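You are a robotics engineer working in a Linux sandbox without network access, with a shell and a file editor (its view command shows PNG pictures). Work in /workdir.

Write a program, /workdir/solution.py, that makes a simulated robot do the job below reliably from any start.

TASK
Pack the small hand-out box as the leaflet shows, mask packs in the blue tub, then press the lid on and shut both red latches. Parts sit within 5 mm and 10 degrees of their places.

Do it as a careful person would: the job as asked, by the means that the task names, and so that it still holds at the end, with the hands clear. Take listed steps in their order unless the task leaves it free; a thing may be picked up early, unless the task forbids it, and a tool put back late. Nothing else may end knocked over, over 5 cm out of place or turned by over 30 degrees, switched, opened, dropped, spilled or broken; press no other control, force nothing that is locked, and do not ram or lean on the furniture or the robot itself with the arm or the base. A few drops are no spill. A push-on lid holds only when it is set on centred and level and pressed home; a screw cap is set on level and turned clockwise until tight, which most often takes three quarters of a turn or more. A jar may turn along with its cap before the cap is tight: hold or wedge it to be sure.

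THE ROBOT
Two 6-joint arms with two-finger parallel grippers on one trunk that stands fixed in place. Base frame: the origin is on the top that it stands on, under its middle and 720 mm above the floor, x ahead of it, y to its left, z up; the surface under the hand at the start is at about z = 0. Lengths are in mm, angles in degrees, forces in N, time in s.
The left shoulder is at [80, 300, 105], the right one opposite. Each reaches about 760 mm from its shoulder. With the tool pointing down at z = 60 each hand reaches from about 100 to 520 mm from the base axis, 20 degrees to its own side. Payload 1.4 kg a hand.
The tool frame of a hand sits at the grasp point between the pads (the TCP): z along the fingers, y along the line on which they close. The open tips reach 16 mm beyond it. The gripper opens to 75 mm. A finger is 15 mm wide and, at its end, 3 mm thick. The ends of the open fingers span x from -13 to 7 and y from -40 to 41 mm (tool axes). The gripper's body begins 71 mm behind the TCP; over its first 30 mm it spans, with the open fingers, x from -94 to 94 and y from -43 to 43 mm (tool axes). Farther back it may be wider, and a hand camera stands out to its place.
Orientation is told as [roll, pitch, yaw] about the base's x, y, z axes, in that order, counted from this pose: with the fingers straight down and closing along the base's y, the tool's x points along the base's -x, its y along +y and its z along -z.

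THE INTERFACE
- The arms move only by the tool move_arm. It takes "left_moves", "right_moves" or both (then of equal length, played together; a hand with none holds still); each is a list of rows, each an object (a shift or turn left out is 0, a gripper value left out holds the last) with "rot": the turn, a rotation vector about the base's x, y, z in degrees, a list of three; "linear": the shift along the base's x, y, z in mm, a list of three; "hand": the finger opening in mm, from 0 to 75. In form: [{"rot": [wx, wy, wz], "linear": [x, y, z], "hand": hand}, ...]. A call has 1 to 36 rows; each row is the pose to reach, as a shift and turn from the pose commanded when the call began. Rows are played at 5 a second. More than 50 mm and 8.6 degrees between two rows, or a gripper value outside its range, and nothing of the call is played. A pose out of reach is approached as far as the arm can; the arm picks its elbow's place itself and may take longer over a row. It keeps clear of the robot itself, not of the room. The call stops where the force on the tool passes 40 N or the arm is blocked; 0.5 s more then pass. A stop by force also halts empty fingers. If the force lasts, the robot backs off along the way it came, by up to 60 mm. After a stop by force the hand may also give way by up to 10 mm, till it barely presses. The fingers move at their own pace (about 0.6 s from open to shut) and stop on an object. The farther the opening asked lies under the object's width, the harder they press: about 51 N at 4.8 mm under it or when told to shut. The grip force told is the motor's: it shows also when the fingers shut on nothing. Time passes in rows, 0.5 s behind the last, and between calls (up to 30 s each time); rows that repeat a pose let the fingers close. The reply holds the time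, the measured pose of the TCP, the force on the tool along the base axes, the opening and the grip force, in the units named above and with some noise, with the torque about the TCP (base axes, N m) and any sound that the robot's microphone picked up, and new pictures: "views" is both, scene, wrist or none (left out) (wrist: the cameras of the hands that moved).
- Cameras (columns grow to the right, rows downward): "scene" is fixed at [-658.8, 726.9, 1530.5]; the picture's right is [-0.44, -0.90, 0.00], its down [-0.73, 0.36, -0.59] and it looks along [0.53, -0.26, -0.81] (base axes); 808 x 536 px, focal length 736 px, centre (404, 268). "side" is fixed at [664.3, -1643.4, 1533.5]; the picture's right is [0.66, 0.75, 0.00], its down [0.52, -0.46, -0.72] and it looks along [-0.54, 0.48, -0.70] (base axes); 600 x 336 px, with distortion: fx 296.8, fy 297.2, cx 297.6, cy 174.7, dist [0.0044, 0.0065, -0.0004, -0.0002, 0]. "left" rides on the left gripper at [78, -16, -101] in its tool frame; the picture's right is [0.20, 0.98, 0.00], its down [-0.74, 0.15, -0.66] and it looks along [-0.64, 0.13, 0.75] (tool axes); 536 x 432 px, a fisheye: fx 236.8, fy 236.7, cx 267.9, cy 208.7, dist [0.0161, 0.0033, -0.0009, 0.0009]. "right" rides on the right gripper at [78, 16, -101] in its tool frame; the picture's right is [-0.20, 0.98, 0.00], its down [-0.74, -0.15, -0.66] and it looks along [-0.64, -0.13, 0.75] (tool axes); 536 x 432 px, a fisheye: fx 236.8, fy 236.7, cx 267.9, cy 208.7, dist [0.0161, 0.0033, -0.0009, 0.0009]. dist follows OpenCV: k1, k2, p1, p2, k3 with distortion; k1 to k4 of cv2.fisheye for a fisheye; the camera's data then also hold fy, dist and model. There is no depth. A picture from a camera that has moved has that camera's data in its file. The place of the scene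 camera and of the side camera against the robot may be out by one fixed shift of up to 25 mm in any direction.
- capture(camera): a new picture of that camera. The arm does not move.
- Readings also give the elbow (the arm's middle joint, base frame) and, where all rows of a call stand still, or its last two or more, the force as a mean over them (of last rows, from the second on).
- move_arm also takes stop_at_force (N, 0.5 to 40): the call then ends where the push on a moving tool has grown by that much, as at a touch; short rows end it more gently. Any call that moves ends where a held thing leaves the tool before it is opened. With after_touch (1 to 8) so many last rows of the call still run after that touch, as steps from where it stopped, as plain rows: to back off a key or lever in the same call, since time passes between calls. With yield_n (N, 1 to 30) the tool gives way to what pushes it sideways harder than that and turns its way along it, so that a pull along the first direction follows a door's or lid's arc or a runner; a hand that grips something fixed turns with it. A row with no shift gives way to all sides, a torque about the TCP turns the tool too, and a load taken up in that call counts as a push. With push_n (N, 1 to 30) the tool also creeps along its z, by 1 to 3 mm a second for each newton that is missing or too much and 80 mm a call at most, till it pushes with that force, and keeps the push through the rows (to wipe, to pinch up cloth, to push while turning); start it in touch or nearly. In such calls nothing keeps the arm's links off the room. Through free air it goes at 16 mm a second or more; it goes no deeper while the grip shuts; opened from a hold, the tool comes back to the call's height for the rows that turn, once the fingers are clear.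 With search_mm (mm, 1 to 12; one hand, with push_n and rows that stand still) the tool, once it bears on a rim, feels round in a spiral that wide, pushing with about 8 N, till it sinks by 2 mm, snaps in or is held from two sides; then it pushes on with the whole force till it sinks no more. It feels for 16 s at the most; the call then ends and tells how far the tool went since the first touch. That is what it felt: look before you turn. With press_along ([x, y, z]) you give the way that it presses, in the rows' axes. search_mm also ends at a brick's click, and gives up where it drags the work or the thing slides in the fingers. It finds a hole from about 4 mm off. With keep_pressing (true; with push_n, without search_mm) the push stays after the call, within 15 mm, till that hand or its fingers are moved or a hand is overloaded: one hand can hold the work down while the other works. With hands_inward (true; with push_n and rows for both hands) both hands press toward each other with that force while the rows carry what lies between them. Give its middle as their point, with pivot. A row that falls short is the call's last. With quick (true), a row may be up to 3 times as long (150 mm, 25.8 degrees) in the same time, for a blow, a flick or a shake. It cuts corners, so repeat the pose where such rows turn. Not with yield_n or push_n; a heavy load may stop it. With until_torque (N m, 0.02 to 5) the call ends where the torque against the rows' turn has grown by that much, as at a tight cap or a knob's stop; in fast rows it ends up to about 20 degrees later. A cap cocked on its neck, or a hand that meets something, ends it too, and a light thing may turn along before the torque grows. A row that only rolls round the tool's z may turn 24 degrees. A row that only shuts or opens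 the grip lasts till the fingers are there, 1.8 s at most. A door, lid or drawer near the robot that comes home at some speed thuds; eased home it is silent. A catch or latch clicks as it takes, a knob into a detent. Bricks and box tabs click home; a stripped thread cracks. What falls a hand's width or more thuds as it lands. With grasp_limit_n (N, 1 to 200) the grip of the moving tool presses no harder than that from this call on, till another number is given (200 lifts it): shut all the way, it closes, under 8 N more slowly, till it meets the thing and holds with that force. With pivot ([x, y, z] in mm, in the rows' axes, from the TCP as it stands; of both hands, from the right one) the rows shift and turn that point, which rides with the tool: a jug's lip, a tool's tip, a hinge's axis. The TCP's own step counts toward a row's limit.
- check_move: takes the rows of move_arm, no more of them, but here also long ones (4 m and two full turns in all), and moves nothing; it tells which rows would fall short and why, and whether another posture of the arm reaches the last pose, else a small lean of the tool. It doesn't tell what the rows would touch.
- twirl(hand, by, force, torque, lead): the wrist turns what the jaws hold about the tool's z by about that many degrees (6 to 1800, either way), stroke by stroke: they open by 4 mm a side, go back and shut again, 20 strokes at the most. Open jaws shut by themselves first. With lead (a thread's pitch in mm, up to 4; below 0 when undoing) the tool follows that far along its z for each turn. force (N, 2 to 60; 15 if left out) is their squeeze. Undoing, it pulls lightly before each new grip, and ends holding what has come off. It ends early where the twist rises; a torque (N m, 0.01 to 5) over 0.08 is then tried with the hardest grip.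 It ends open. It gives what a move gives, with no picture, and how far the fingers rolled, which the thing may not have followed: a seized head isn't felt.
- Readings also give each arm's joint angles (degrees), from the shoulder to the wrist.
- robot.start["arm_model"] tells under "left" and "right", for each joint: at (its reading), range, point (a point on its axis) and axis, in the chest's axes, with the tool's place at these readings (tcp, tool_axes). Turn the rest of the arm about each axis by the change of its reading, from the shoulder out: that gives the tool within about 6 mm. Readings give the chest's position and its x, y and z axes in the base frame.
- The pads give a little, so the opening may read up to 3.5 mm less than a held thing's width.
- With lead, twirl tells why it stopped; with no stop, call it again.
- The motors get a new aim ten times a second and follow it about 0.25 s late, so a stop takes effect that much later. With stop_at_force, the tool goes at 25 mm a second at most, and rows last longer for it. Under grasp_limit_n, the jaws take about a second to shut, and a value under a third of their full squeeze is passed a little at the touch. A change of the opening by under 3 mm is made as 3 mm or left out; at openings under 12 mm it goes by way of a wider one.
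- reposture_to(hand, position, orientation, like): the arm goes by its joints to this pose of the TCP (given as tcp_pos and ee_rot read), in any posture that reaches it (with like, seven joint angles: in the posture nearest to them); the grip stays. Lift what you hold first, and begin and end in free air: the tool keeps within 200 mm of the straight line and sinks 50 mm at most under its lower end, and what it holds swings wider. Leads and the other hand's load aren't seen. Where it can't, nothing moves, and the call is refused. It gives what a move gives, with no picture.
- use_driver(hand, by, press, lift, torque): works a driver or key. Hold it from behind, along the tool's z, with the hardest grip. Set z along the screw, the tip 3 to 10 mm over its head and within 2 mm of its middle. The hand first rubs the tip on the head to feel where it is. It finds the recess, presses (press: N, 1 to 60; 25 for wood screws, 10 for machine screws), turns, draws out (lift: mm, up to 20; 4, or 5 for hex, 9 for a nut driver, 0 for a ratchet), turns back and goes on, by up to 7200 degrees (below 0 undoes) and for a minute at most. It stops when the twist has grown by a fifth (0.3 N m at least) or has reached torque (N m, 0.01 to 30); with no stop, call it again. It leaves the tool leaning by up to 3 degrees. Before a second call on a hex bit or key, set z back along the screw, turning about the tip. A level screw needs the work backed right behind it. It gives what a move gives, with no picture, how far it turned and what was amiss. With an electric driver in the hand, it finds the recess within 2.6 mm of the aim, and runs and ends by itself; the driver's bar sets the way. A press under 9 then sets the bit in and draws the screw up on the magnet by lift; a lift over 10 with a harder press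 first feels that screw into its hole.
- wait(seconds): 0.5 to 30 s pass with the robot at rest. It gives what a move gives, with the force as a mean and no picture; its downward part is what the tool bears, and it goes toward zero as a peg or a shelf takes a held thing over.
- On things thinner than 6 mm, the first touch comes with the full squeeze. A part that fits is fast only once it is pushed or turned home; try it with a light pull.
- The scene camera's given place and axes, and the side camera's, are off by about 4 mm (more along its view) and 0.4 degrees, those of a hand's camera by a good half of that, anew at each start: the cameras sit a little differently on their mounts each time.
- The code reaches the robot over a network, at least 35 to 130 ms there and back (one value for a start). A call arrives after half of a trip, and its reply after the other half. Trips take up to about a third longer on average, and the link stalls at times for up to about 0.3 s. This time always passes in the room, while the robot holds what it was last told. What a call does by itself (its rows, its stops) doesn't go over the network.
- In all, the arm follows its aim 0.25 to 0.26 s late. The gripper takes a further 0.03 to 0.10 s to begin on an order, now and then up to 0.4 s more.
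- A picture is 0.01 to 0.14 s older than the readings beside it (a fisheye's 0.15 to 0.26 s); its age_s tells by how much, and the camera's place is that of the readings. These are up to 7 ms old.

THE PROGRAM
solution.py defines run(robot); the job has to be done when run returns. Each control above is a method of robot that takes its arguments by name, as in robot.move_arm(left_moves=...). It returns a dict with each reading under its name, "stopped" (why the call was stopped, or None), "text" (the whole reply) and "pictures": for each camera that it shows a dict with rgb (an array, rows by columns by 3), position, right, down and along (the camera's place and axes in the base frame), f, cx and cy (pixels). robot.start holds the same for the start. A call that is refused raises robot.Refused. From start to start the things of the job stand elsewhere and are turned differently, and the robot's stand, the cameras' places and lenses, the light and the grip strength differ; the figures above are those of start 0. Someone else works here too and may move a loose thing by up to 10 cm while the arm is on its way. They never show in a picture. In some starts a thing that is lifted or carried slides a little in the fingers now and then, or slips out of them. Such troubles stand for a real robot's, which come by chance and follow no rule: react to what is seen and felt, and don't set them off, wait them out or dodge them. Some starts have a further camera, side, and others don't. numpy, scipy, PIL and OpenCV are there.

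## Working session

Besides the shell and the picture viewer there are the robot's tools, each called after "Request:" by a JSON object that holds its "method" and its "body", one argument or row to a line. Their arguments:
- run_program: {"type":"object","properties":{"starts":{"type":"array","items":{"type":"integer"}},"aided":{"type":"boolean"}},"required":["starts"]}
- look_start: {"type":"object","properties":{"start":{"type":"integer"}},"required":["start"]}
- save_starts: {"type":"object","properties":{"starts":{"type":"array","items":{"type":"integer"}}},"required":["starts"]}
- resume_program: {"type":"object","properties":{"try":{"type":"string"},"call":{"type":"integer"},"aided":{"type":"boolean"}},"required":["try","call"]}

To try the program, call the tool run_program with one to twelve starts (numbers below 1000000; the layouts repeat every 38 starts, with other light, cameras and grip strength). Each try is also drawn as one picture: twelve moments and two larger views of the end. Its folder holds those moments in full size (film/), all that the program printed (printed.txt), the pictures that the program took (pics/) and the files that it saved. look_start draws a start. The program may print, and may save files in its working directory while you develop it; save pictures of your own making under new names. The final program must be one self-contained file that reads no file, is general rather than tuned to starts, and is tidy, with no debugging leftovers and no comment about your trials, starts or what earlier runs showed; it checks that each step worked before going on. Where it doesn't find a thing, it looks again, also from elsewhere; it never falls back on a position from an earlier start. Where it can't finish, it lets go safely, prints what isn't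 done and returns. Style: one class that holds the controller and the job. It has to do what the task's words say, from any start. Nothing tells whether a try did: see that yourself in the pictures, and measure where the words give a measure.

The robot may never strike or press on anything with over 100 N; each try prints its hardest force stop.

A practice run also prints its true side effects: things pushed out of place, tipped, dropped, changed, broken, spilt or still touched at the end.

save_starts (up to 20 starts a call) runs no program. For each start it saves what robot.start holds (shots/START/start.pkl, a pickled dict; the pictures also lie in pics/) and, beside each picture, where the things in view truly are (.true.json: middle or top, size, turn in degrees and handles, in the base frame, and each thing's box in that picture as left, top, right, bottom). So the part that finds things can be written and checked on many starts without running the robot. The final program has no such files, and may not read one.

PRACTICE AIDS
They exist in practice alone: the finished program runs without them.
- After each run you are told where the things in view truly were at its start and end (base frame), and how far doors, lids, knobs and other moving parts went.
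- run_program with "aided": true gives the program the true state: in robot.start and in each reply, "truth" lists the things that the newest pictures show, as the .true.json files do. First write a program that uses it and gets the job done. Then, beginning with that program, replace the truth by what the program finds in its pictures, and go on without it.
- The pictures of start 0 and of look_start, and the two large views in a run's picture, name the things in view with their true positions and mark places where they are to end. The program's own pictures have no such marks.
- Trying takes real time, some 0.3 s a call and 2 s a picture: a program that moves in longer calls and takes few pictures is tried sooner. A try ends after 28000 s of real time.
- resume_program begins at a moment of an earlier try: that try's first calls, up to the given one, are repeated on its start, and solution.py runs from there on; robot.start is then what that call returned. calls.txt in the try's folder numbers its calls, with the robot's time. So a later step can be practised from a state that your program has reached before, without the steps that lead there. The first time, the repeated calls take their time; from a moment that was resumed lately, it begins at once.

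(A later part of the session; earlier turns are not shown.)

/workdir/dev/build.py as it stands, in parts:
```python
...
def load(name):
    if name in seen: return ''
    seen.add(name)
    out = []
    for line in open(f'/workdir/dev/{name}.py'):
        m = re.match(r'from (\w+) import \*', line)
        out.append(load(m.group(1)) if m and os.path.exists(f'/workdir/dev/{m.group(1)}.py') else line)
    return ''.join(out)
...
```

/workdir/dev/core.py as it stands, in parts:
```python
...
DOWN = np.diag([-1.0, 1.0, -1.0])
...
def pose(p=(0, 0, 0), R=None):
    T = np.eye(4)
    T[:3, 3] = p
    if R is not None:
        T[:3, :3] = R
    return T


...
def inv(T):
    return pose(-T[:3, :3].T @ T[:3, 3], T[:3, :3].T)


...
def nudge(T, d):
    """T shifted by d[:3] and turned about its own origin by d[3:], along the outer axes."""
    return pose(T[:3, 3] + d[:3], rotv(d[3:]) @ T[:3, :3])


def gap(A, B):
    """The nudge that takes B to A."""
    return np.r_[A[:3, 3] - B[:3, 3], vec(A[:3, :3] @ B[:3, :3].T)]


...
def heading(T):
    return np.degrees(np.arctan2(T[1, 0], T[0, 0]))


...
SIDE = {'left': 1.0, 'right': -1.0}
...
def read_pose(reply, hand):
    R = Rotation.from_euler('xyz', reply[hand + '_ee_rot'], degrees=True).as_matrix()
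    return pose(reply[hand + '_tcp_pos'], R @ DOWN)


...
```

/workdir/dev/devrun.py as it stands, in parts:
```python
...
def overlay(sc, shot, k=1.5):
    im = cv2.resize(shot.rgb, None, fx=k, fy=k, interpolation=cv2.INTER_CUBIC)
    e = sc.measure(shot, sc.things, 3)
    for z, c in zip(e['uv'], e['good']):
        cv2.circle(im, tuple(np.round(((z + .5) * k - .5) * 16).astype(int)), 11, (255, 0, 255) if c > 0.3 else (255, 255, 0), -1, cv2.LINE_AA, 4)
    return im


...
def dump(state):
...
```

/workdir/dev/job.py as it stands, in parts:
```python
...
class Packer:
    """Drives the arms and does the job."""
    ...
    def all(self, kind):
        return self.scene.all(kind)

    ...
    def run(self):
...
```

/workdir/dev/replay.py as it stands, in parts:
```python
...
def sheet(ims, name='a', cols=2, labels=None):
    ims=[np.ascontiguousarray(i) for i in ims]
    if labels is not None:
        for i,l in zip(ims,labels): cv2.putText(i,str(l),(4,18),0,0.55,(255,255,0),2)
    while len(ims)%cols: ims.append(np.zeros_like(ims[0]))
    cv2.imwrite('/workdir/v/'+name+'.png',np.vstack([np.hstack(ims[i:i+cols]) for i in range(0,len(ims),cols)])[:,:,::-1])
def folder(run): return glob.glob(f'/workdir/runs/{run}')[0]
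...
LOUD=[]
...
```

```bash
cd /workdir/dev; sed -n 275,324p plan.py; sed -n 92,159p core.py
```

```text
            found.append((fault + 6 * k, way))
            if fault < 6:
                break
        return up + list(min(found, key=lambda f: f[0])[1]) + down

    def visit_costs(self, hand, Ts, room, width, straight):
        """What it costs to come down to each of the tool poses; infinite where the arm can't."""
        shape, Ts = Ts.shape[:-2], Ts.reshape(-1, 4, 4)
        q = self.readings(hand, Ts)
        slack = np.minimum(margin(q), margin(self.readings(hand, raised(Ts, straight))))
        cost, points = np.full(len(Ts), np.inf), hand_points(width)
        at_mast = (q[:, 0] > 79) & (q[:, 1] > -15)
        possible = np.flatnonzero((slack > 2.5) & (np.abs(q[:, 0]) < 112) & ~at_mast)
        for k in np.array_split(possible, 1 + len(possible) // 1000) if len(possible) else []:
            clear = room.clearance(Ts[k], points)
            cost[k] = np.where(clear > 1.2, 6 / clear.clip(1) + 4 / (slack[k] - 1) + (np.maximum(55 - q[k, 2], 0) / 20) ** 2
                               + (q[k, 5] / 130) ** 4 + self.trespass(Ts[k], points) / 15 + shoulder_depth(hand, Ts[k], points) / 3, np.inf)
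        return cost.reshape(shape)

    def can_visit(self, hand, load, Ts):
        """Whether the arm reaches the tool poses with the hand clear of all but its load."""
        Ts = np.array(Ts)
        clear = Room(self.standing()).clearance(Ts, hand_points(load.grip.thickness))
        return margin(self.readings(hand, Ts)).min() > 0 and clear.min() > -1

    def viewpoints(self, at):
        """A hand, and three poses from which its camera has a free view of a point, from near by and from different sides."""
        found = []
        for hand, Ts in STATIONS.items():
            eyes = Ts @ self.mount[hand]
            rays = at - eyes[:, :3, 3]
            right, down, along = np.einsum('nij,ni->jn', eyes[:, :3, :3], rays)
            aside, below = np.degrees(np.arctan2((right, down), along))
            hidden = np.any([behind(at, eyes[:, :3, 3], T, solids, 0).any(1) for solids, T in self.standing() + [SHOULDERS]], 0)
            cost = (self.visit_costs(hand, Ts, Room([LAYER]), 0, 0) + 8 * ramp(-SIDE[hand] * Ts[:, 1, 3], 40, 160) + 5 * hidden
                    + (norm(rays) / 170) ** 2 + (aside / 28) ** 2 + ((below + 24) / 14) ** 2)
            total, views = 0, []
            for _ in range(3):
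                k = np.argmin(cost)
                total, views = total + cost[k], views + [Ts[k]]
                cost = cost + 8 * ramp(unit(rays) @ unit(rays[k]), 0.72, 0.95)
            found.append((total, hand, views))
        return min(found, key=lambda f: f[0])[1:]

    def in_box(self, thing):
        box = self.kit()[0]
        return thing is not box and np.all(np.abs(apply(inv(box.T), thing.middle()))[:2] < box.bounds[1, :2])

    def opening(self, thing, grip, lean):
        """How wide the fingers go to take a thing; less wide in the crowded box."""

# ---------------------------------------------------------------- the arms

SIDE = {'left': 1.0, 'right': -1.0}
LOW = np.array([-148.0, -88, 28, -88, 2, -118])
HIGH = np.array([173.0, 118, 175, 88, 178, 118])
UPPER, FORE, WRIST, HAND, CRANK = 264.0, (245.0, 60.0), 74.0, 166.3, 44.0


def shoulder(hand):
    return np.array([60.0, 300 * SIDE[hand], 105.0])


def chain(hand, q):
    """Joint points, joint axes and the tool's pose at the joint angles q."""
    s = SIDE[hand]
    R1 = rz(-s * q[0])
    R2, R3, R4 = R1 @ ry(q[1]), R1 @ ry(q[1] + q[2] - 90), R1 @ ry(q[1] + q[2] + q[3] - 180)
    R5 = R4 @ rx(s * (q[4] - 90))
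    R = R5 @ rz(s * q[5]) @ DOWN
    p1 = shoulder(hand)
    p2 = p1 + R1[:, 0] * 20
    p3 = p2 + R2[:, 2] * UPPER
    p4 = p3 + R3[:, 0] * FORE[0] + R3[:, 2] * FORE[1]
    p5 = p4 - R4[:, 2] * WRIST
    axes = [-s * UP, R1[:, 1], R1[:, 1], R1[:, 1], s * R4[:, 0], s * R5[:, 2]]
    return np.array([p1, p2, p3, p4, p5, p5]), np.array(axes), pose(p5 + R[:, 2] * HAND + R[:, 0] * CRANK, R)


def fk(hand, q):
    return chain(hand, q)[2]


def ik(hand, T):
    """Joint angles for one or many tool poses, elbow up. Beyond the arm's length the elbow comes out straight."""
    s, R = SIDE[hand], T[..., :3, :3]
    x, y, z = np.moveaxis(T[..., :3, 3] - R[..., 2] * HAND - R[..., 0] * CRANK - shoulder(hand), -1, 0)
    yaw, M = np.arctan2(y, x), R * np.diag(DOWN)
    ahead = np.cos(yaw) * M[..., 0, 2] + np.sin(yaw) * M[..., 1, 2]
    across = np.cos(yaw)[..., None] * M[..., 1, :] - np.sin(yaw)[..., None] * M[..., 0, :]
    pitch = np.arctan2(ahead, M[..., 2, 2])
    r, z = np.hypot(x, y) - 20 + WRIST * np.sin(pitch), z + WRIST * np.cos(pitch)
    d, f = np.hypot(r, z), np.hypot(*FORE)
    lean = np.arctan2(r, z) - np.arccos(np.clip((UPPER ** 2 + d * d - f * f) / (2 * UPPER * d), -1, 1))
    fore = np.arctan2(FORE[1], FORE[0]) - np.arctan2(z - UPPER * np.cos(lean), r - UPPER * np.sin(lean))
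    roll, turn = np.arcsin(np.clip(-across[..., 2], -1, 1)), np.arctan2(across[..., 0], across[..., 1])
    return np.degrees(np.stack([-s * yaw, lean, fore - lean, pitch - fore, s * roll, s * turn], -1)) + (0, 0, 90, 90, 90, 0)


def margin(q):
    """Degrees left to the nearest end of a joint's range."""
    return np.minimum(q - LOW, HIGH - q).min(-1)


def polar(hand, out, r, z, pitch=0.0, turn=0.0):
    """A tool pose told from an arm's foot: bearing and turn count outward, pitch counts inward."""
    s = SIDE[hand]
    R = rz(s * out)
    return pose(shoulder(hand) * (1, 1, 0) + R[:, 0] * r + UP * z, R @ ry(pitch) @ rz(s * turn) @ DOWN)


def read_pose(reply, hand):
    R = Rotation.from_euler('xyz', reply[hand + '_ee_rot'], degrees=True).as_matrix()
    return pose(reply[hand + '_tcp_pos'], R @ DOWN)


def other(hand):
    return 'left' if hand == 'right' else 'right'
```

```bash
cd /workdir/dev; cat > blind.py <<'E'
"""Replays a try of the final build from its pictures alone: ideal moves between them."""
from replay import *
import copy
class Blind:
    Refused = KeyError
    def __init__(s, run, start, until, cb=None):
        s.start, s.until, s.cb, s.calls = start, until, cb, 0
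        s.files = sorted(f for f in glob.glob(folder(run) + '/pics/*.png') if os.path.basename(f)[:3] != '000')
        s.T = {h: read_pose(start, h) for h in SIDE}; s.w = {h: 75.0 for h in SIDE}; s.job = None
        s.mount = {}
        for h in SIDE:
            s.mount[h] = inv(s.T[h]) @ s.cam(start['pictures'][h])
        s.floor = None
    def cam(s, p):
        return pose(p['position'], Rotation.from_matrix(np.column_stack([p['right'], p['down'], p['along']])).as_matrix())
    def move_arm(s, views='none', **kw):
        hand = 'left' if 'left_moves' in kw else 'right'
        moves = kw[hand + '_moves']
        s.T[hand] = nudge(s.T[hand], np.r_[moves[-1]['linear'], moves[-1]['rot']])
        if 'hand' in moves[0]:
            s.w[hand] = moves[0]['hand']
            if 'grasp_limit_n' in kw: s.w[hand] = {25: 2.5, 20: 17.2}.get(kw['grasp_limit_n'], 20)
        pics = {}
        if views == 'wrist':
            f = s.files.pop(0); s.calls = int(os.path.basename(f)[:3])
            if s.calls > s.until: raise Done
            assert hand in f, (hand, f)
            p = json.load(open(f[:-3] + 'json')); p['rgb'] = cv2.imread(f)[:, :, ::-1]
            was = s.T[hand]; s.T[hand] = s.cam(p) @ inv(s.mount[hand]); pics[hand] = p
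            if LOUD: print('PIC', s.calls, gap(s.T[hand], was))
        r = dict(t=0, stopped=None, text='', pictures=pics)
        for h in SIDE:
            r[h + '_tcp_pos'] = s.T[h][:3, 3]; r[h + '_ee_rot'] = Rotation.from_matrix(s.T[h][:3, :3] @ DOWN.T).as_euler('xyz', degrees=True)
            r[h + '_width'] = s.w[h]; r[h + '_ft_force'] = [0, 0, 0]; r[h + '_gripper_force'] = 0
        return r
    def checkpoint(s, job): pass
    def found(s, job, shots): pass
    def write(s, *w):
        if LOUD: print(*w)
    def looked(s, job, shot):
        if s.cb: s.cb(job, shot)
E
cat > t100.py <<'E'
from blind import *
LOUD.append(1)
start = load(folder('056_start178') + '/ck/000.pkl')['reply']
ims=[];lab=[]
def cb(job, shot):
    ims.append(overlay(job.scene, shot)); lab.append(job.robot.calls)
    pickle.dump(dump(dict(job.__dict__, robot=None)), open('/tmp/b178_%03d.pkl' % job.robot.calls, 'wb'))
    print('   box', job.all('box')[0].T[:3,3], heading(job.all('box')[0].T), 'tub', job.all('tub')[0].T[:3,3] if job.all('tub') else None)
rb = Blind('055_start178', start, 54, cb)
job = Packer(rb)
try: job.run()
except Done: pass
sheet(ims[-6:], 'a', 2, lab[-6:])
E
time python3 t100.py 2>&1 | cut -c1-200
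```

```text
PIC 2 [-2.9  1.1  0.3  0.8  0.5 -0.4]
PIC 4 [-0.3 -0.7  0.4 -0.2  0.1  0.3]
PIC 5 [-0.8  2.  -0.9 -0.1  0.2  0.6]
PIC 7 [ 2.2  0.1 -0.1 -0.1 -0.1  0.2]
PIC 8 [-2.9 -2.8  0.1 -0.1  0.   0.1]
PIC 10 [-3.   2.9 -4.   0.8  0.1  0. ]
PIC 11 [-0.7 -1.4  3.2  0.2 -0.7 -0.7]
PIC 13 [ 1.8  0.2  0.2  0.5 -0.3 -0.3]
PIC 14 [-1.8  1.4 -0.1  0.1 -0.2  0.1]
PIC 17 [-0.4  0.3  1.  -0.6 -0.2  0.3]
PIC 19 [ 0.6  3.5 -0.7  0.2  0.2  0.2]
PIC 20 [-0.3 -0.   0.9  0.2  0.1 -0.2]
PIC 22 [-1.   1.7 -0.7  0.8 -0.3 -0.7]
PIC 23 [ 0.1 -2.  -1.3  0.2  0.1 -0.2]
PIC 25 [ 0.  -1.  -0.3 -0.4 -0.2  0.4]
PIC 26 [ 3.8  0.5  1.2 -0.7 -0.3  0.6]
PIC 28 [-0.9  0.6 -0.4 -0.1 -0.1 -0. ]
28 0 survey 860 ('box', [312.0, 70.0], -103) ('tub', [569.0, 159.0], 32) ('lid', [589.0, 447.0], 89) ('mask', [384.0, 356.0], 119) ('mask', [178.0, 434.0], 24) ('mask', [239.0, 309.0], 8) ('mask', [37
28 0 ==== tub left 5.2 lean 12 at [ 54. -18.  37.] [568.9 158.7] -> [-79.   0.   4.] 
PIC 31 [ 3.7 -1.2  3.2 -0.7 -0.8 -0.6]
31 0 look [-0.1 -0.1 -0.1 -0.  -0.1 -0. ] bo0.64/146 tu0.52/102 
   box [312.4  70.   -0. ] -103.22259002996717 tub [588.7 152.3  -0.1]
PIC 33 [-3.5  0.3 -2.7  0.2  0.8 -0.5]
33 0 look [-0.   0.  -0.1 -0.1 -0.1 -0. ] bo0.61/128 tu0.53/117 
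   box [312.4  70.   -0. ] -103.20982583112621 tub [588.2 151.5  -0.1]
33 0    over [-4.1  0.2 -3.1 -0.2 -0.1 -0.6]
33 0    line [-0.  0.  0. -0.  0.  0.]
33 0    at [-0.  0.  0. -0.  0.  0.]
33 0 grip 2.5 0
33 0    slant 0 0
PIC 44 [224.7  49.3 -23.8  13.1 -12.8 -43. ]
44 0 look [-0.  -0.2 -0.1 -0.  -0.1 -0. ] bo0.75/124 tu*0.05/94 
   box [313.5  69.7  -0. ] -103.59362050451548 tub [18.4 54.1 43.6]
44 0    in hand [36.4  0.1  0.6 -0.1 49.  -0. ] 2.5 SLID
PIC 45 [213.6  57.9 -43.7  42.3  33.4 -36.6]
45 0 look [ 0.1 -0.   0.1  0.   0.1 -0. ] bo0.68/154 tu*0.15/95 
   box [313.6  69.9  -0. ] -103.5972920056018 tub [19.3 53.9 45. ]
45 0    in hand [ 0.9 -0.1  1.4  0.2  0.4 -0.1] 2.5 
45 0    over [217.2  56.2  34.4  39.1  37.1 -36.8]
45 0    line [-0. -0. -0.  0.  0. -0.]
45 0    down 34.0 [-0. -0. 34.  0.  0. -0.]
45 0    down -4 [-0. -0. -4.  0.  0. -0.]
PIC 52 [12.7 84.6  4.3 12.6 46.4 -3. ]
52 0 look [-0.   0.1  0.1 -0.   0.   0. ] bo0.74/358 li0.69/163 
   box [311.8  69.8  -0. ] -103.13220297008749 tub [332.1 146.6  -0.2]
52 0 NOT SEEN ([-24], 0.23, 112)
PIC 54 [ 58.6   4.  -55.3  -0.3   0.4  36.8]
54 0 look [-0.   0.1  0.1 -0.  -0.  -0. ] bo0.77/387 li0.61/148 
   box [311.8  70.    0. ] -103.11771890545074 tub None
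real	0m22.606s
user	0m26.544s
sys	0m0.609s
```

```bash
cd /workdir/dev; cp /workdir/v/a.png v/a.png; python3 -c "
import cv2
im=cv2.imread('/workdir/v/a.png'); print(im.shape); cv2.imwrite('/workdir/dev/v/a.png', im[:456])"; sed -n 1,140p find.py
```

```text
(1368, 1608, 3)
from see import *

# ---------------------------------------------------------------- finding things

CELL = 3.0
GRID = np.stack(np.meshgrid(np.arange(0, 790, CELL), np.arange(-790, 950, CELL), indexing='ij'), -1)
# What each kind shows from above: colour, height, half length, half width.
TOPS = {'mask': (GREEN, 56, 49, 8.5), 'wipes': (BLUE, 54, 46, 10), 'bottle': (ORANGE, 59, 9, 9),
        'tub': (DARK, 35, 55, 94), 'lid': (RED, 31, 59, 8.5)}
COUNTS = {'tub': 1, 'lid': 1, 'mask': 5, 'wipes': 5, 'bottle': 5}


def plan_view(shots, images, z, grow=0, grid=GRID):
    """A map of the level z, as images from the shots agree on it."""
    P = np.dstack([grid, np.full(grid.shape[:2], z)])
    total, weights = 0, 0.03
    for shot, image in zip(shots, images):
        uv, away = shot.project(P), norm(P - shot.T[:3, 3])
        weight = sample(shot.clear, uv) * (300 / np.maximum(away, 250)) ** 2 * (shot.T[2, 3] - z) / away
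        patch = sample(image * shot.clear, uv)
        if grow:
            patch = cv2.dilate(cv2.blur(patch, (5, 5)), cv2.getStructuringElement(cv2.MORPH_ELLIPSE, (grow, grow)))
        total, weights = total + weight * patch, weights + weight
    return (total / weights).astype(np.float32)


def peaks(score, yaws, apart, count, least):
    """The best places in the maps that score gives for each of the yaws."""
    best, which, out = np.zeros(GRID.shape[:2]), np.zeros(GRID.shape[:2]), []
    for yaw in yaws:
        found = score(yaw)
        best, which = np.maximum(best, found), np.where(found > best, yaw, which)
    while len(out) < count and best.max() > least:
        at = np.unravel_index(np.argmax(best), best.shape)
        out.append((best[at], flat(*GRID[at], which[at])))
        best[norm(GRID - GRID[at]) < apart] = 0
    return out


def patch_places(shots, colour, z, length, width, count):
    """Places where a rectangle of one colour stands out at the level z."""
    view, yaws = plan_view(shots, [shot.patch(colour) for shot in shots], z), np.arange(0, 180, 180 if length == width else 5)
    n = int((np.hypot(length, width) + 12) / CELL)
    around = np.stack(np.meshgrid(*[np.arange(-n, n + 1) * CELL] * 2, indexing='ij'), -1)

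    def score(yaw):
        outside = np.max(np.abs(around @ rz(yaw)[:2, :2]) - (length, width), -1)
        inner, rim = ramp(-outside, 0, 3), ramp(outside, 1, 4) * (outside < 12)
        return cv2.filter2D(view, -1, inner / inner.sum() - 0.7 * rim / rim.sum(), borderType=cv2.BORDER_CONSTANT)

    return peaks(score, yaws, max(min(length, width) + 12, 0.6 * length), count, 0.15)


def box_places(shots):
    """Places with a red latch at either end."""
    view = cv2.GaussianBlur(plan_view(shots, [shot.patch(RED) for shot in shots], 62, 9), (0, 0), 4)

    def score(yaw):
        a, b = [sample(view, (GRID - GRID[0, 0] + s * 175 * rz(yaw)[:2, 0])[..., ::-1] / CELL) for s in (1, -1)]
        return np.sqrt(a * b)

    return peaks(score, range(0, 180, 2), 50, 3, 0.1)


def coloured(kind):
    """The coloured parts of a kind as convex bodies, each with its colour and the way it faces."""
    return [(colour, np.vstack([V + s * (0.2 + half * UP) for s in (1, -1)]), facing)
            for colour, half, V, facing in MARKS[kind] if colour not in (GREY, LIGHT)]


def skin(kind):
    """Points on the coloured parts of a kind, with the area that each stands for along its normal, and with its colour."""
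    rng, parts = np.random.default_rng(0), np.zeros((0, 7))
    for colour, V, facing in coloured(kind):
        body = ConvexHull(V)
        triangles, normals = V[body.simplices], body.equations[:, :3]
        areas = norm(np.cross(triangles[:, 1] - triangles[:, 0], triangles[:, 2] - triangles[:, 0])) / 2
        areas *= np.sum(normals * (triangles[:, 0] - MIDDLE[kind]) * (facing or 1), 1) > 1
        n = int(np.sqrt(areas.sum()) * 1.2)
        k = np.searchsorted(np.cumsum(areas), (np.arange(n) + 0.5) * areas.sum() / n)
        P = np.sum(rng.dirichlet(np.ones(3), n)[..., None] * triangles[k], 1)
        covered = np.max(parts[:, :3] @ normals.T + body.equations[:, 3], 1) < 1
        parts = np.vstack([parts[~covered], np.c_[P, normals[k] * areas.sum() / n, np.full(n, colour)]])
    return parts


def likeness(shots, news, points, Ts):
    """For each pose of a skin, how much of what is new in the shots it accounts for."""
    P, N, total = carried(Ts, points), carried(Ts, points[:, 3:6]) - Ts[:, None, :3, 3], 0
    for shot, new in zip(shots, news):
        rays, uv = shot.T[:3, 3] - P, shot.project(P)
        uv[..., 1] = uv[..., 1].clip(0, ROWS - 1) + ROWS * points[:, 6]
        seen = np.maximum(np.sum(N * rays, 2), 0) * (300 / np.maximum(norm(rays), 110)) ** 2 / norm(rays)
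        total = total + np.sum(sample(np.vstack(new), uv) * seen, 1)
    return total


def laid(kind, T):
    """The pose nearest to T in which a thing rests flat on the table."""
    middle = MIDDLE[kind]
    if kind == 'bottle' and abs(T[2, 2]) < 0.7:
        T = T @ flat(0, 0, np.degrees(np.arctan2(T[2, 1], T[2, 0])))
    level = T[2, :3] * (np.abs(T[2, :3]) == np.abs(T[2, :3]).max())
    R = Rotation.align_vectors([UP], [T[:3, :3] @ level])[0].as_matrix() @ T[:3, :3]
    return pose(apply(T, middle) * (1, 1, 0) + UP * (np.abs(R[2]) @ (BOUNDS[kind][1] - middle)), R) @ pose(-middle)


class Finder(Scene):
    """A scene that can also find its things."""

    def richest(self, shots, things):
        for shot in shots:
            self.aim(shot)
        counts = [np.sum(self.edges(shot, things)['scale']) for shot in shots]
        return [shots[i] for i in np.argsort(counts)[::-1] if counts[i] > 0]

    def all(self, kind):
        return [thing for thing in self.things if thing.kind == kind]

    def kit(self):
        """The box and all that is packed in it."""
        return self.all('box') + [thing for thing in self.things if thing.packed]

    def shaken(self, by=1.0):
        """Allows that the box has been nudged, with all that is in it."""
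        self.loosen(self.kit(), np.multiply(by, (1, 1, 0, 0, 0, 0.3)), self.kit()[0].T[:3, 3])

    def find_wall(self, shots):
        """Finds where the tan wall rises at the table's left end."""
        grid = np.moveaxis(np.mgrid[100:700:20, 600:1101:5], 0, -1)
        tan = plan_view(shots, [ramp(stand_out(shot.tones, ORANGE), 0.1, 0.3) for shot in shots], 0, grid=grid)
        self.wall = grid[0, np.argmax(np.r_[np.percentile(tan, 70, 0)[:-1], 1] > 0.5), 1]

    def find_box(self, shots):
        """Finds the box, and with it the greater part of the arms' errors. Tells whether it did."""
        before, tried, box = self.state(), [(0.4, None)], self.all('box')[0]
        for _, T in box_places(shots):
            for turn in (0, 180):
                move = T @ flat(0, 0, turn) @ inv(box.T)
                for thing in self.kit():
```

View /workdir/dev/v/a.png

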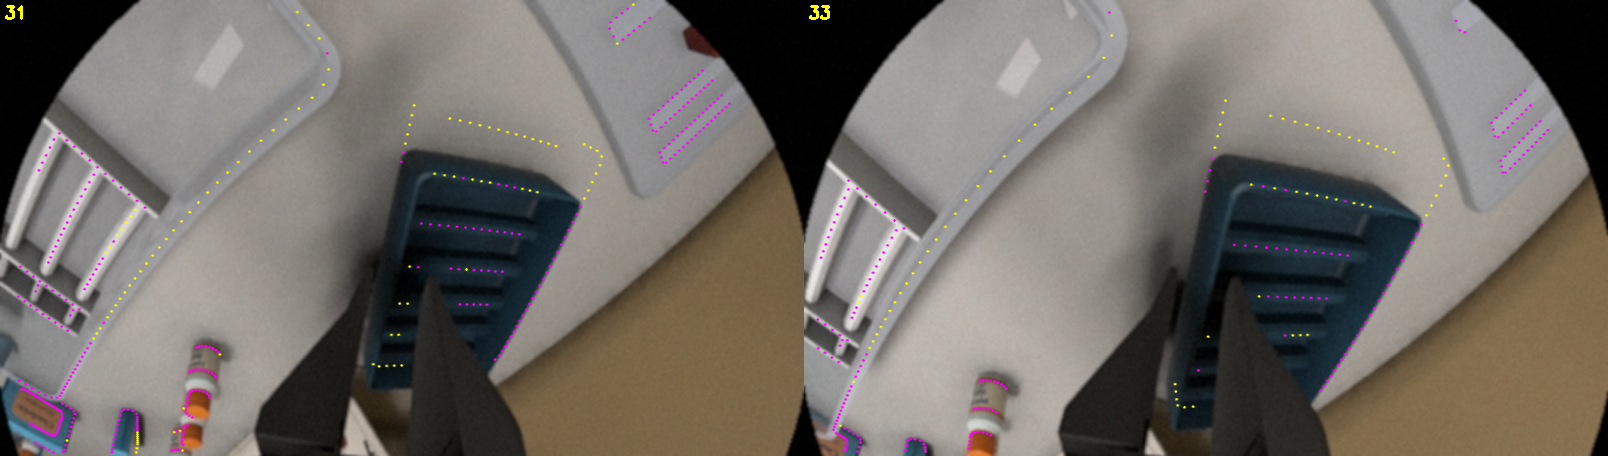

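```bash
cd /workdir/dev; sed -n 140,412p find.py; grep -n "tub" shapes.py
```

```text
                for thing in self.kit():
                    thing.T = move @ thing.T
                self.shaken(15)
                loose, good = self.cov.copy(), self.richest(shots, [box])[:8]
                for shot in good:
                    shot.slack = np.zeros(6)
                    self.seek([shot], [box])
                    if shot is good[0]:
                        self.seek([shot], [box])
                    self.fit([shot], [box], (5, 4, 3), keep=self.support([shot], box)[0] > 0.4)
                self.cov = loose
                self.fit(good, [box], (4, 3), keep=False)
                tried.append((self.support(good, box)[0], self.state()) if good else tried[0])
                self.restore(before)
            if max(score for score, _ in tried) > 0.6:
                break
        state = max(tried, key=lambda found: found[0])[1]
        self.restore(state or before)
        for shot in shots:
            shot.slack = np.zeros(6)
            self.aim(shot)
        return state is not None

    def clashes(self, thing):
        """Whether a thing would share table room with another."""
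        low, high = thing.bounds
        points = apply(thing.T, low + (high - low) * (0.12 + 0.19 * np.indices((5, 5, 5)).reshape(3, -1).T))
        for other in self.things:
            if other is not thing and not other.holder:
                at = apply(inv(other.T), points)
                if np.all((at > other.bounds[0]) & (at < other.bounds[1]), 1).any():
                    return True
        return False

    def find(self, shots, kind, level=0.0):
        """Adds the things of a kind that are still missing, as far as the shots show them standing at a level."""
        missing, found = COUNTS[kind] - len(self.all(kind)), []
        colour, z, length, width = TOPS[kind]
        for score, T in patch_places(shots, colour, z + level, length, width, 3 * COUNTS[kind] + 2) if missing else []:
            before = self.state()
            thing = self.add(kind, raised(T, level), STANDING / (2, 2, 1, 1, 1, 2))
            good = [] if self.clashes(thing) else self.richest(shots, [thing])[:5]
            if good:
                slack = [shot.slack for shot in good]
                self.fit(good, [thing], (6, 4, 3), keep=False)
                found.append((score + self.support(good, thing)[0], thing.T))
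                for shot, old in zip(good, slack):
                    shot.slack = old
            self.restore(before)
        for score, T in sorted(found, key=lambda f: -f[0]):
            if missing and score > 1.2:
                thing = self.add(kind, T)
                if self.clashes(thing):
                    self.remove(thing)
                else:
                    missing -= 1
        for shot in shots:
            self.aim(shot)

    def news(self, shot):
        """For each colour, how much each pixel speaks for a thing that isn't known yet."""
        self.aim(shot)
        sketch, eye = np.zeros(shot.clear.shape, np.uint8), shot.T[:3, 3]
        for thing in sorted(self.things, key=lambda t: (t.kind not in ('box', 'tub'), -norm(t.T[:3, 3] - eye))):
            for colour, V, facing in coloured(thing.kind):
                if not thing.holder and (not facing or np.max((V * facing) @ apply(inv(thing.T), eye)) > 0):
                    shot.paint(sketch, apply(thing.T, V), BLUE if colour == DARK else colour)
        new = np.zeros((LIGHT,) + sketch.shape, np.float32)
        warm = cv2.morphologyEx(stand_out(shot.tones, ORANGE).clip(0), cv2.MORPH_TOPHAT, np.ones((41, 41), np.uint8))
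        for colour, hue in {**shot.hues, ORANGE: ramp(warm, 0.02, 0.3) * (1 - shot.hues[RED])}.items():
            known = cv2.dilate(np.uint8(sketch == (BLUE if colour == DARK else colour)), np.ones((7, 7), np.uint8))
            new[colour] = np.minimum(hue - 0.25, 1 - known) * shot.clear
        return new

    def underneath(self, P):
        """How high the known things stand under each of the points."""
        tops = np.zeros(len(P))
        for thing in self.things:
            if not thing.holder:
                at = apply(inv(thing.T), P * (1, 1, 0) + thing.middle() * UP)
                over = np.all((at > thing.bounds[0] - 15) & (at < thing.bounds[1] + 15), 1)
                tops = np.maximum(tops, over * thing.top())
        return tops

    def tumble(self, shots, news, kind, seed):
        """The pose that looks most like the shots, of all in which a thing rests with a coloured part near the point seed."""
        rng, points, middle = np.random.default_rng(0), skin(kind), MIDDLE[kind]
        turn = Rotation.concatenate([Rotation.random(1500, rng), Rotation.from_euler('xz', np.c_[
            rng.choice((0, 90), 900), rng.uniform(0, 360, 900)], degrees=True)])
        at = seed + rng.normal(size=(2400, 3)) * (4, 4, 8) + turn.apply(middle - points[rng.integers(len(points), size=2400), :3])
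        for width in 0.7 ** np.arange(9):
            Ts = np.tile(np.eye(4), (len(at), 1, 1))
            Ts[:, :3, :3] = turn.as_matrix()
            lowest = at[:, 2] + carried(Ts, corners(BOUNDS[kind]) - middle)[..., 2].min(1)
            at[:, 2] += np.clip(lowest, -3, self.underneath(at) + 2) - lowest
            Ts[:, :3, 3] = at - turn.apply(middle)
            scores = likeness(shots, news, points, Ts) * ((kind not in LARGE) | (Ts[:, 2, 2] > 0.4))
            best = np.argsort(-scores)[:30]
            k, steps = np.tile(best, 20), rng.normal(size=(600, 6)) * width * (np.arange(600) >= 30)[:, None]
            turn, at = Rotation.from_rotvec(steps[:, 3:] * 20, degrees=True) * turn[k], at[k] + steps[:, :3] * 9
        return scores[best[0]], Ts[best[0]]

    def bear_out(self, shots, kind, T):
        """The pose near T in which a thing's edges match the shots best, and the share of them that do."""
        before, thing = self.state(), self.add(kind, T, np.full(6, 0.1))
        self.loosen([thing], (7, 7, 10, 8, 8, 6), thing.middle())
        for _ in range(3 * (kind in LARGE)):
            self.seek(shots, [thing])
        good = self.richest(shots, [thing])
        self.snap(good, thing, pivoted(thing.T, thing.middle()) * (3, 3, 3, 5, 5, 5))
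        share = self.support(good, thing)[0] if len(good) > 1 else 0
        self.restore(before)
        return thing.T, share

    def spot(self, shots, kind, guess=None):
        """The pose of a thing of a kind that isn't known yet, however it lies, or None if the shots show no such thing."""
        news, colours, seeds = [self.news(shot) for shot in shots], list({part[0] for part in coloured(kind)}), []
        for z in range(14, 100, 14):
            view = cv2.GaussianBlur(plan_view(shots, [new[colours].max(0).clip(0) for new in news], z), (0, 0), 2)
            seeds += [(score, T[:3, 3] + UP * z) for score, T in peaks(lambda yaw: view, [0], 60, 9, 0.1)]
        seeds = [s for s in seeds if sum(shot.sees(shot.project(s[1][None]))[0] for shot in shots) > 1]
        rough, found = [], [(0, None)]
        while seeds and len(rough) < 4:
            seed = max(seeds, key=lambda s: s[0])[1]
            rough.append(self.tumble(shots, news, kind, seed))
            seeds = [s for s in seeds if norm((s[1] - seed)[:2]) > 45]
        if guess is not None:
            rough.append((likeness(shots, news, skin(kind), guess[None])[0], guess))
        self.found = []  #D
        for score, T in rough:
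            T, share = self.bear_out(shots, kind, T)
            found.append((score * share * (share > 0.5), T))
            self.found.append((0, 0, share, score, T))  #D
        return max(found, key=lambda f: f[0])[1]

    def topsy_turvy(self, shots, pack):
        """Whether a wipes pack is the other way up, with the bold line on its label below the middle.
        If the label can't be read, the pack is taken to be right side up."""
        lead = 0
        for shot in shots:
            eye = unit(apply(inv(pack.T), shot.T[:3, 3]) - MIDDLE['wipes'])
            P = apply(pack.T, [(x, 10.5 * np.sign(eye[1]), 28.6 + z) for z in (-13, -6.5, 6.5, 13) for x in range(-21, 22, 2)])
            uv = shot.project(P)
            if abs(eye[1]) > 0.4 and shot.sees(uv).all() and not self.hidden(shot, P, np.full(len(P), self.things.index(pack))).any():
                lead += np.log(sample(shot.rgb, uv)[:, 0].reshape(4, -1).mean(1) + 1) @ (0.5, -1, 1, -0.5)
        return lead > 0.06 * pack.T[2, 2]

    def enter(self, shots, kind, T):
        """Adds a thing that the shots show near T."""
        thing = self.add(kind, T, np.full(6, 0.1))
        self.loosen([thing], (3, 3, 3, 4, 4, 4), thing.middle())
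        self.fit(shots, self.things)
        if kind == 'wipes' and self.topsy_turvy(shots, thing):
            thing.T = thing.T @ pose((0, 0, 57), rx(180))
            self.doubt(thing, np.full(6, 1.0), anew=True)
        rest = laid(kind, thing.T)
        ends = [(x, 0, z) for x in thing.bounds[:, 0] * (kind != 'bottle') for z in thing.bounds[:, 2]]
        if np.abs(apply(thing.T, ends) - apply(rest, ends))[:, 2].max() < 5.5:
            thing.T = rest
            self.doubt(thing, STANDING / 3, anew=True)
        return thing

    def find_closed(self, shots):
        """Finds the closed box by its lid. Tells whether it did."""
        before, lid = self.state(), self.all('lid')[0]
        self.remove(lid)
        self.find(shots, 'lid', SEAT)
        found = [thing.T @ flat(0, 0, a) for thing in self.all('lid') for a in (0, 180)]
        self.restore(before)
        if found:
            lid.T = min(found, key=lambda T: norm(gap(T, lid.T)))
            self.doubt(lid, STANDING / 2, anew=True)
        return bool(found)

    def match(self, shot, things):
        """Fits the estimate to one picture. Returns for each thing that should show the share of it that does, and how large it is."""
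        shot.slack = np.zeros(6)
        self.seek([shot], things)
        self.fit([shot], things)
        e = self.measure(shot, things, 3)
        return {self.things[k]: (e['good'][e['owner'] == k].mean(), np.sum(e['scale'][e['owner'] == k])) for k in np.unique(e['owner'])}

    def follow(self, shot, unsure):
        """Updates the estimate, but for the unsure things, from a new picture.
        Returns the things that should show and don't, each with how large it should be."""
        self.doubt(shot.hand, ARM_DRIFT)
        box, before, things = self.kit()[0], self.state(), [thing for thing in self.things if thing is not unsure]
        shares = self.match(shot, things)
        share, size = shares.get(box, (1, 0))
        if share < 0.55 and size > 60:
            self.restore(before)
            self.shaken(14)
            shaken = self.state()
            if self.match(shot, things).get(box, (0, 0))[0] > share + 0.15:
                before = shaken
            self.restore(before)
            shares = self.match(shot, things)
        lost = {thing: size for thing, (share, size) in shares.items() if share < 0.3 and size > 14 and not thing.holder}
        shot.shares = shares  #D
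        if lost:
            self.restore(before)
            self.match(shot, [thing for thing in things if thing not in lost])
        return lost

    def slid(self, shot, thing):
        """Checks whether a held thing has slid or swung between the pads, and follows it if so."""
        start, at, tried = thing.T, apply(thing.T, thing.grip.at), []
        swings = range(-48, 49, 8) if thing.swings() else [0]
        for swing, sink in [(0, 0)] + [(a, z) for a in swings for z in (0, 6, 12) if a or z]:
            thing.T = pose(at + UP * sink, ry(swing)) @ pose(-at) @ start
            evidence = self.snap([shot], thing, pivoted(thing.T, at) * 3 * thing.play())
            tried.append((evidence - 3 * bool(swing) - sink / 4, thing.T))
        thing.T = max(tried, key=lambda found: found[0])[1]
        moved = gap(thing.T, start)
        shot.tried = [(round(float(e)), round(gap(T, start)[4])) for e, T in tried]  #D
        if abs(moved[4]) < 5 and norm(moved[:3]) < 4:
            thing.T = start
            return False
        self.doubt(thing, np.full(6, 0.05), anew=True)
        self.loosen([thing], 2 * thing.play(), at)
        return True

    def settle(self, shot, thing, guesses):
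        """Takes the pose near one of the guesses that fits the picture best; the first is the likeliest. Tells whether any fits."""
        tried = []
        self.aim(shot)
        for guess in guesses:
            thing.T = guess
            evidence = self.snap([shot], thing, pivoted(guess, guess[:3, 3]) * (2.5, 2.5, 0.7, 2, 1.5, 2))
            tried.append((evidence - 4 * bool(tried), thing.T))
        thing.T = max(tried, key=lambda found: found[0])[1]
        share, count = self.support([shot], thing)
        shot.tried = [round(float(e)) for e, T in tried], round(float(share), 2), count  #D
        return share > 0.3 or count < 8

    def sight_latch(self, shot, hinge):
        """Where a latch's hinge is, how far the latch is swung up, and the share of it that the picture bears out."""
        def covered(blocks, T):
            mask = np.zeros(shot.clear.shape, np.uint8)
            for block in blocks:
                V = np.vstack([corners(block), corners(block) * (1, 0, 1)])
                cv2.fillConvexPoly(mask, cv2.convexHull((16 * shot.project(apply(T, V))).astype(np.int32)), 1, shift=4)
            return mask > 0

        def match(guess):
            latch = covered(LATCH, hinge @ pose(guess[:3], ry(-guess[3])))
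            lid = covered([slab(110, 154, -50, 50, -4, 8)], hinge @ pose(guess[:3]) @ inv(HINGE))[latch]
            red, clear = reds[latch], shot.clear[latch]
            return np.sum((2 * red - 1 + lid * (1 - red)) * clear) - 50 * np.sum(np.log1p((guess[:3] / (2.5, 2.5, 0.8)) ** 2)), clear.sum()

        reds = shot.reds()
        guesses = [np.array([x, 0, 0, angle], float) for x in range(-36, 37, 4) for angle in range(-12, 91, 11)]
        found = []
        for best in sorted(guesses, key=lambda guess: -match(guess)[0])[:5]:
            for size in (2, 2, 1, 1, 1, 0.5, 0.5):
                steps = [(x, 0, 0, a) for x in (-1, 0, 1) for a in (-3, 0, 3)] + [(0, 1, 0, 0), (0, -1, 0, 0), (0, 0, 0.5, 0), (0, 0, -0.5, 0)]
                best = max(np.clip(best + size * np.array(steps), (-99, -9, -3, -14), (99, 9, 3, 92)), key=lambda guess: match(guess)[0])
            found.append((*match(best), best))
        score, area, best = max(found, key=lambda f: f[0])
        return hinge @ pose(best[:3]), best[3], (1 + score / max(area, 1)) / 2

    def grasp(self, thing, hand, tool, grip):
        """The pads have closed on a thing: they have centred it and turned it to lie flat on them."""
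        T = inv(tool) @ thing.T
        at, across = apply(T, grip.at), T[:3, :3] @ grip.across
        turn = Rotation.align_vectors([(0, np.sign(across[1]), 0)], [across])[0].as_matrix()
        thing.T, thing.holder, thing.grip = pose(at * (1, 0, 1), turn) @ pose(-at) @ T, hand, grip
        self.doubt(thing, np.full(6, 0.05), anew=True)
        self.loosen([thing], (0.6, 0.4, 1.5, 0.5, 1, 0.5), apply(thing.T, grip.at))

    def release(self, thing, tool, doubt):
        thing.T, thing.holder, thing.knocked = tool @ thing.T, None, False
        self.doubt(thing, doubt, anew=True)
59:    'tub': [outline(DARK, rounded(55.5, 94.5, 6, 41.9), rounded(52.9, 92.4, 6, 0)),
79:    'tub': [slab(-56, -52, -95, 95, 0, 44), slab(52, 56, -95, 95, 0, 44), slab(-56, 56, -95, -91, 0, 44), slab(-56, 56, 91, 95, 0, 44),
```

```bash
cd /workdir/dev; python3 - <<'E'
import cv2, numpy as np,glob
ims=[]
fs=[f for f in sorted(glob.glob('/workdir/runs/055_start178/pics/*_left.png')) if int(f.split('/')[-1][:3])>=72][:16]
for f in fs:
    im=cv2.imread(f)[:330]; cv2.putText(im,f.split('/')[-1][:3],(4,18),0,0.6,(0,255,255),2); ims.append(cv2.resize(im,None,fx=.75,fy=.75,interpolation=cv2.INTER_AREA))
cv2.imwrite('/workdir/dev/v/a.png',np.vstack([np.hstack(ims[i:i+4]) for i in (0,4,8,12)]))
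E
```

```text
(no output)
```

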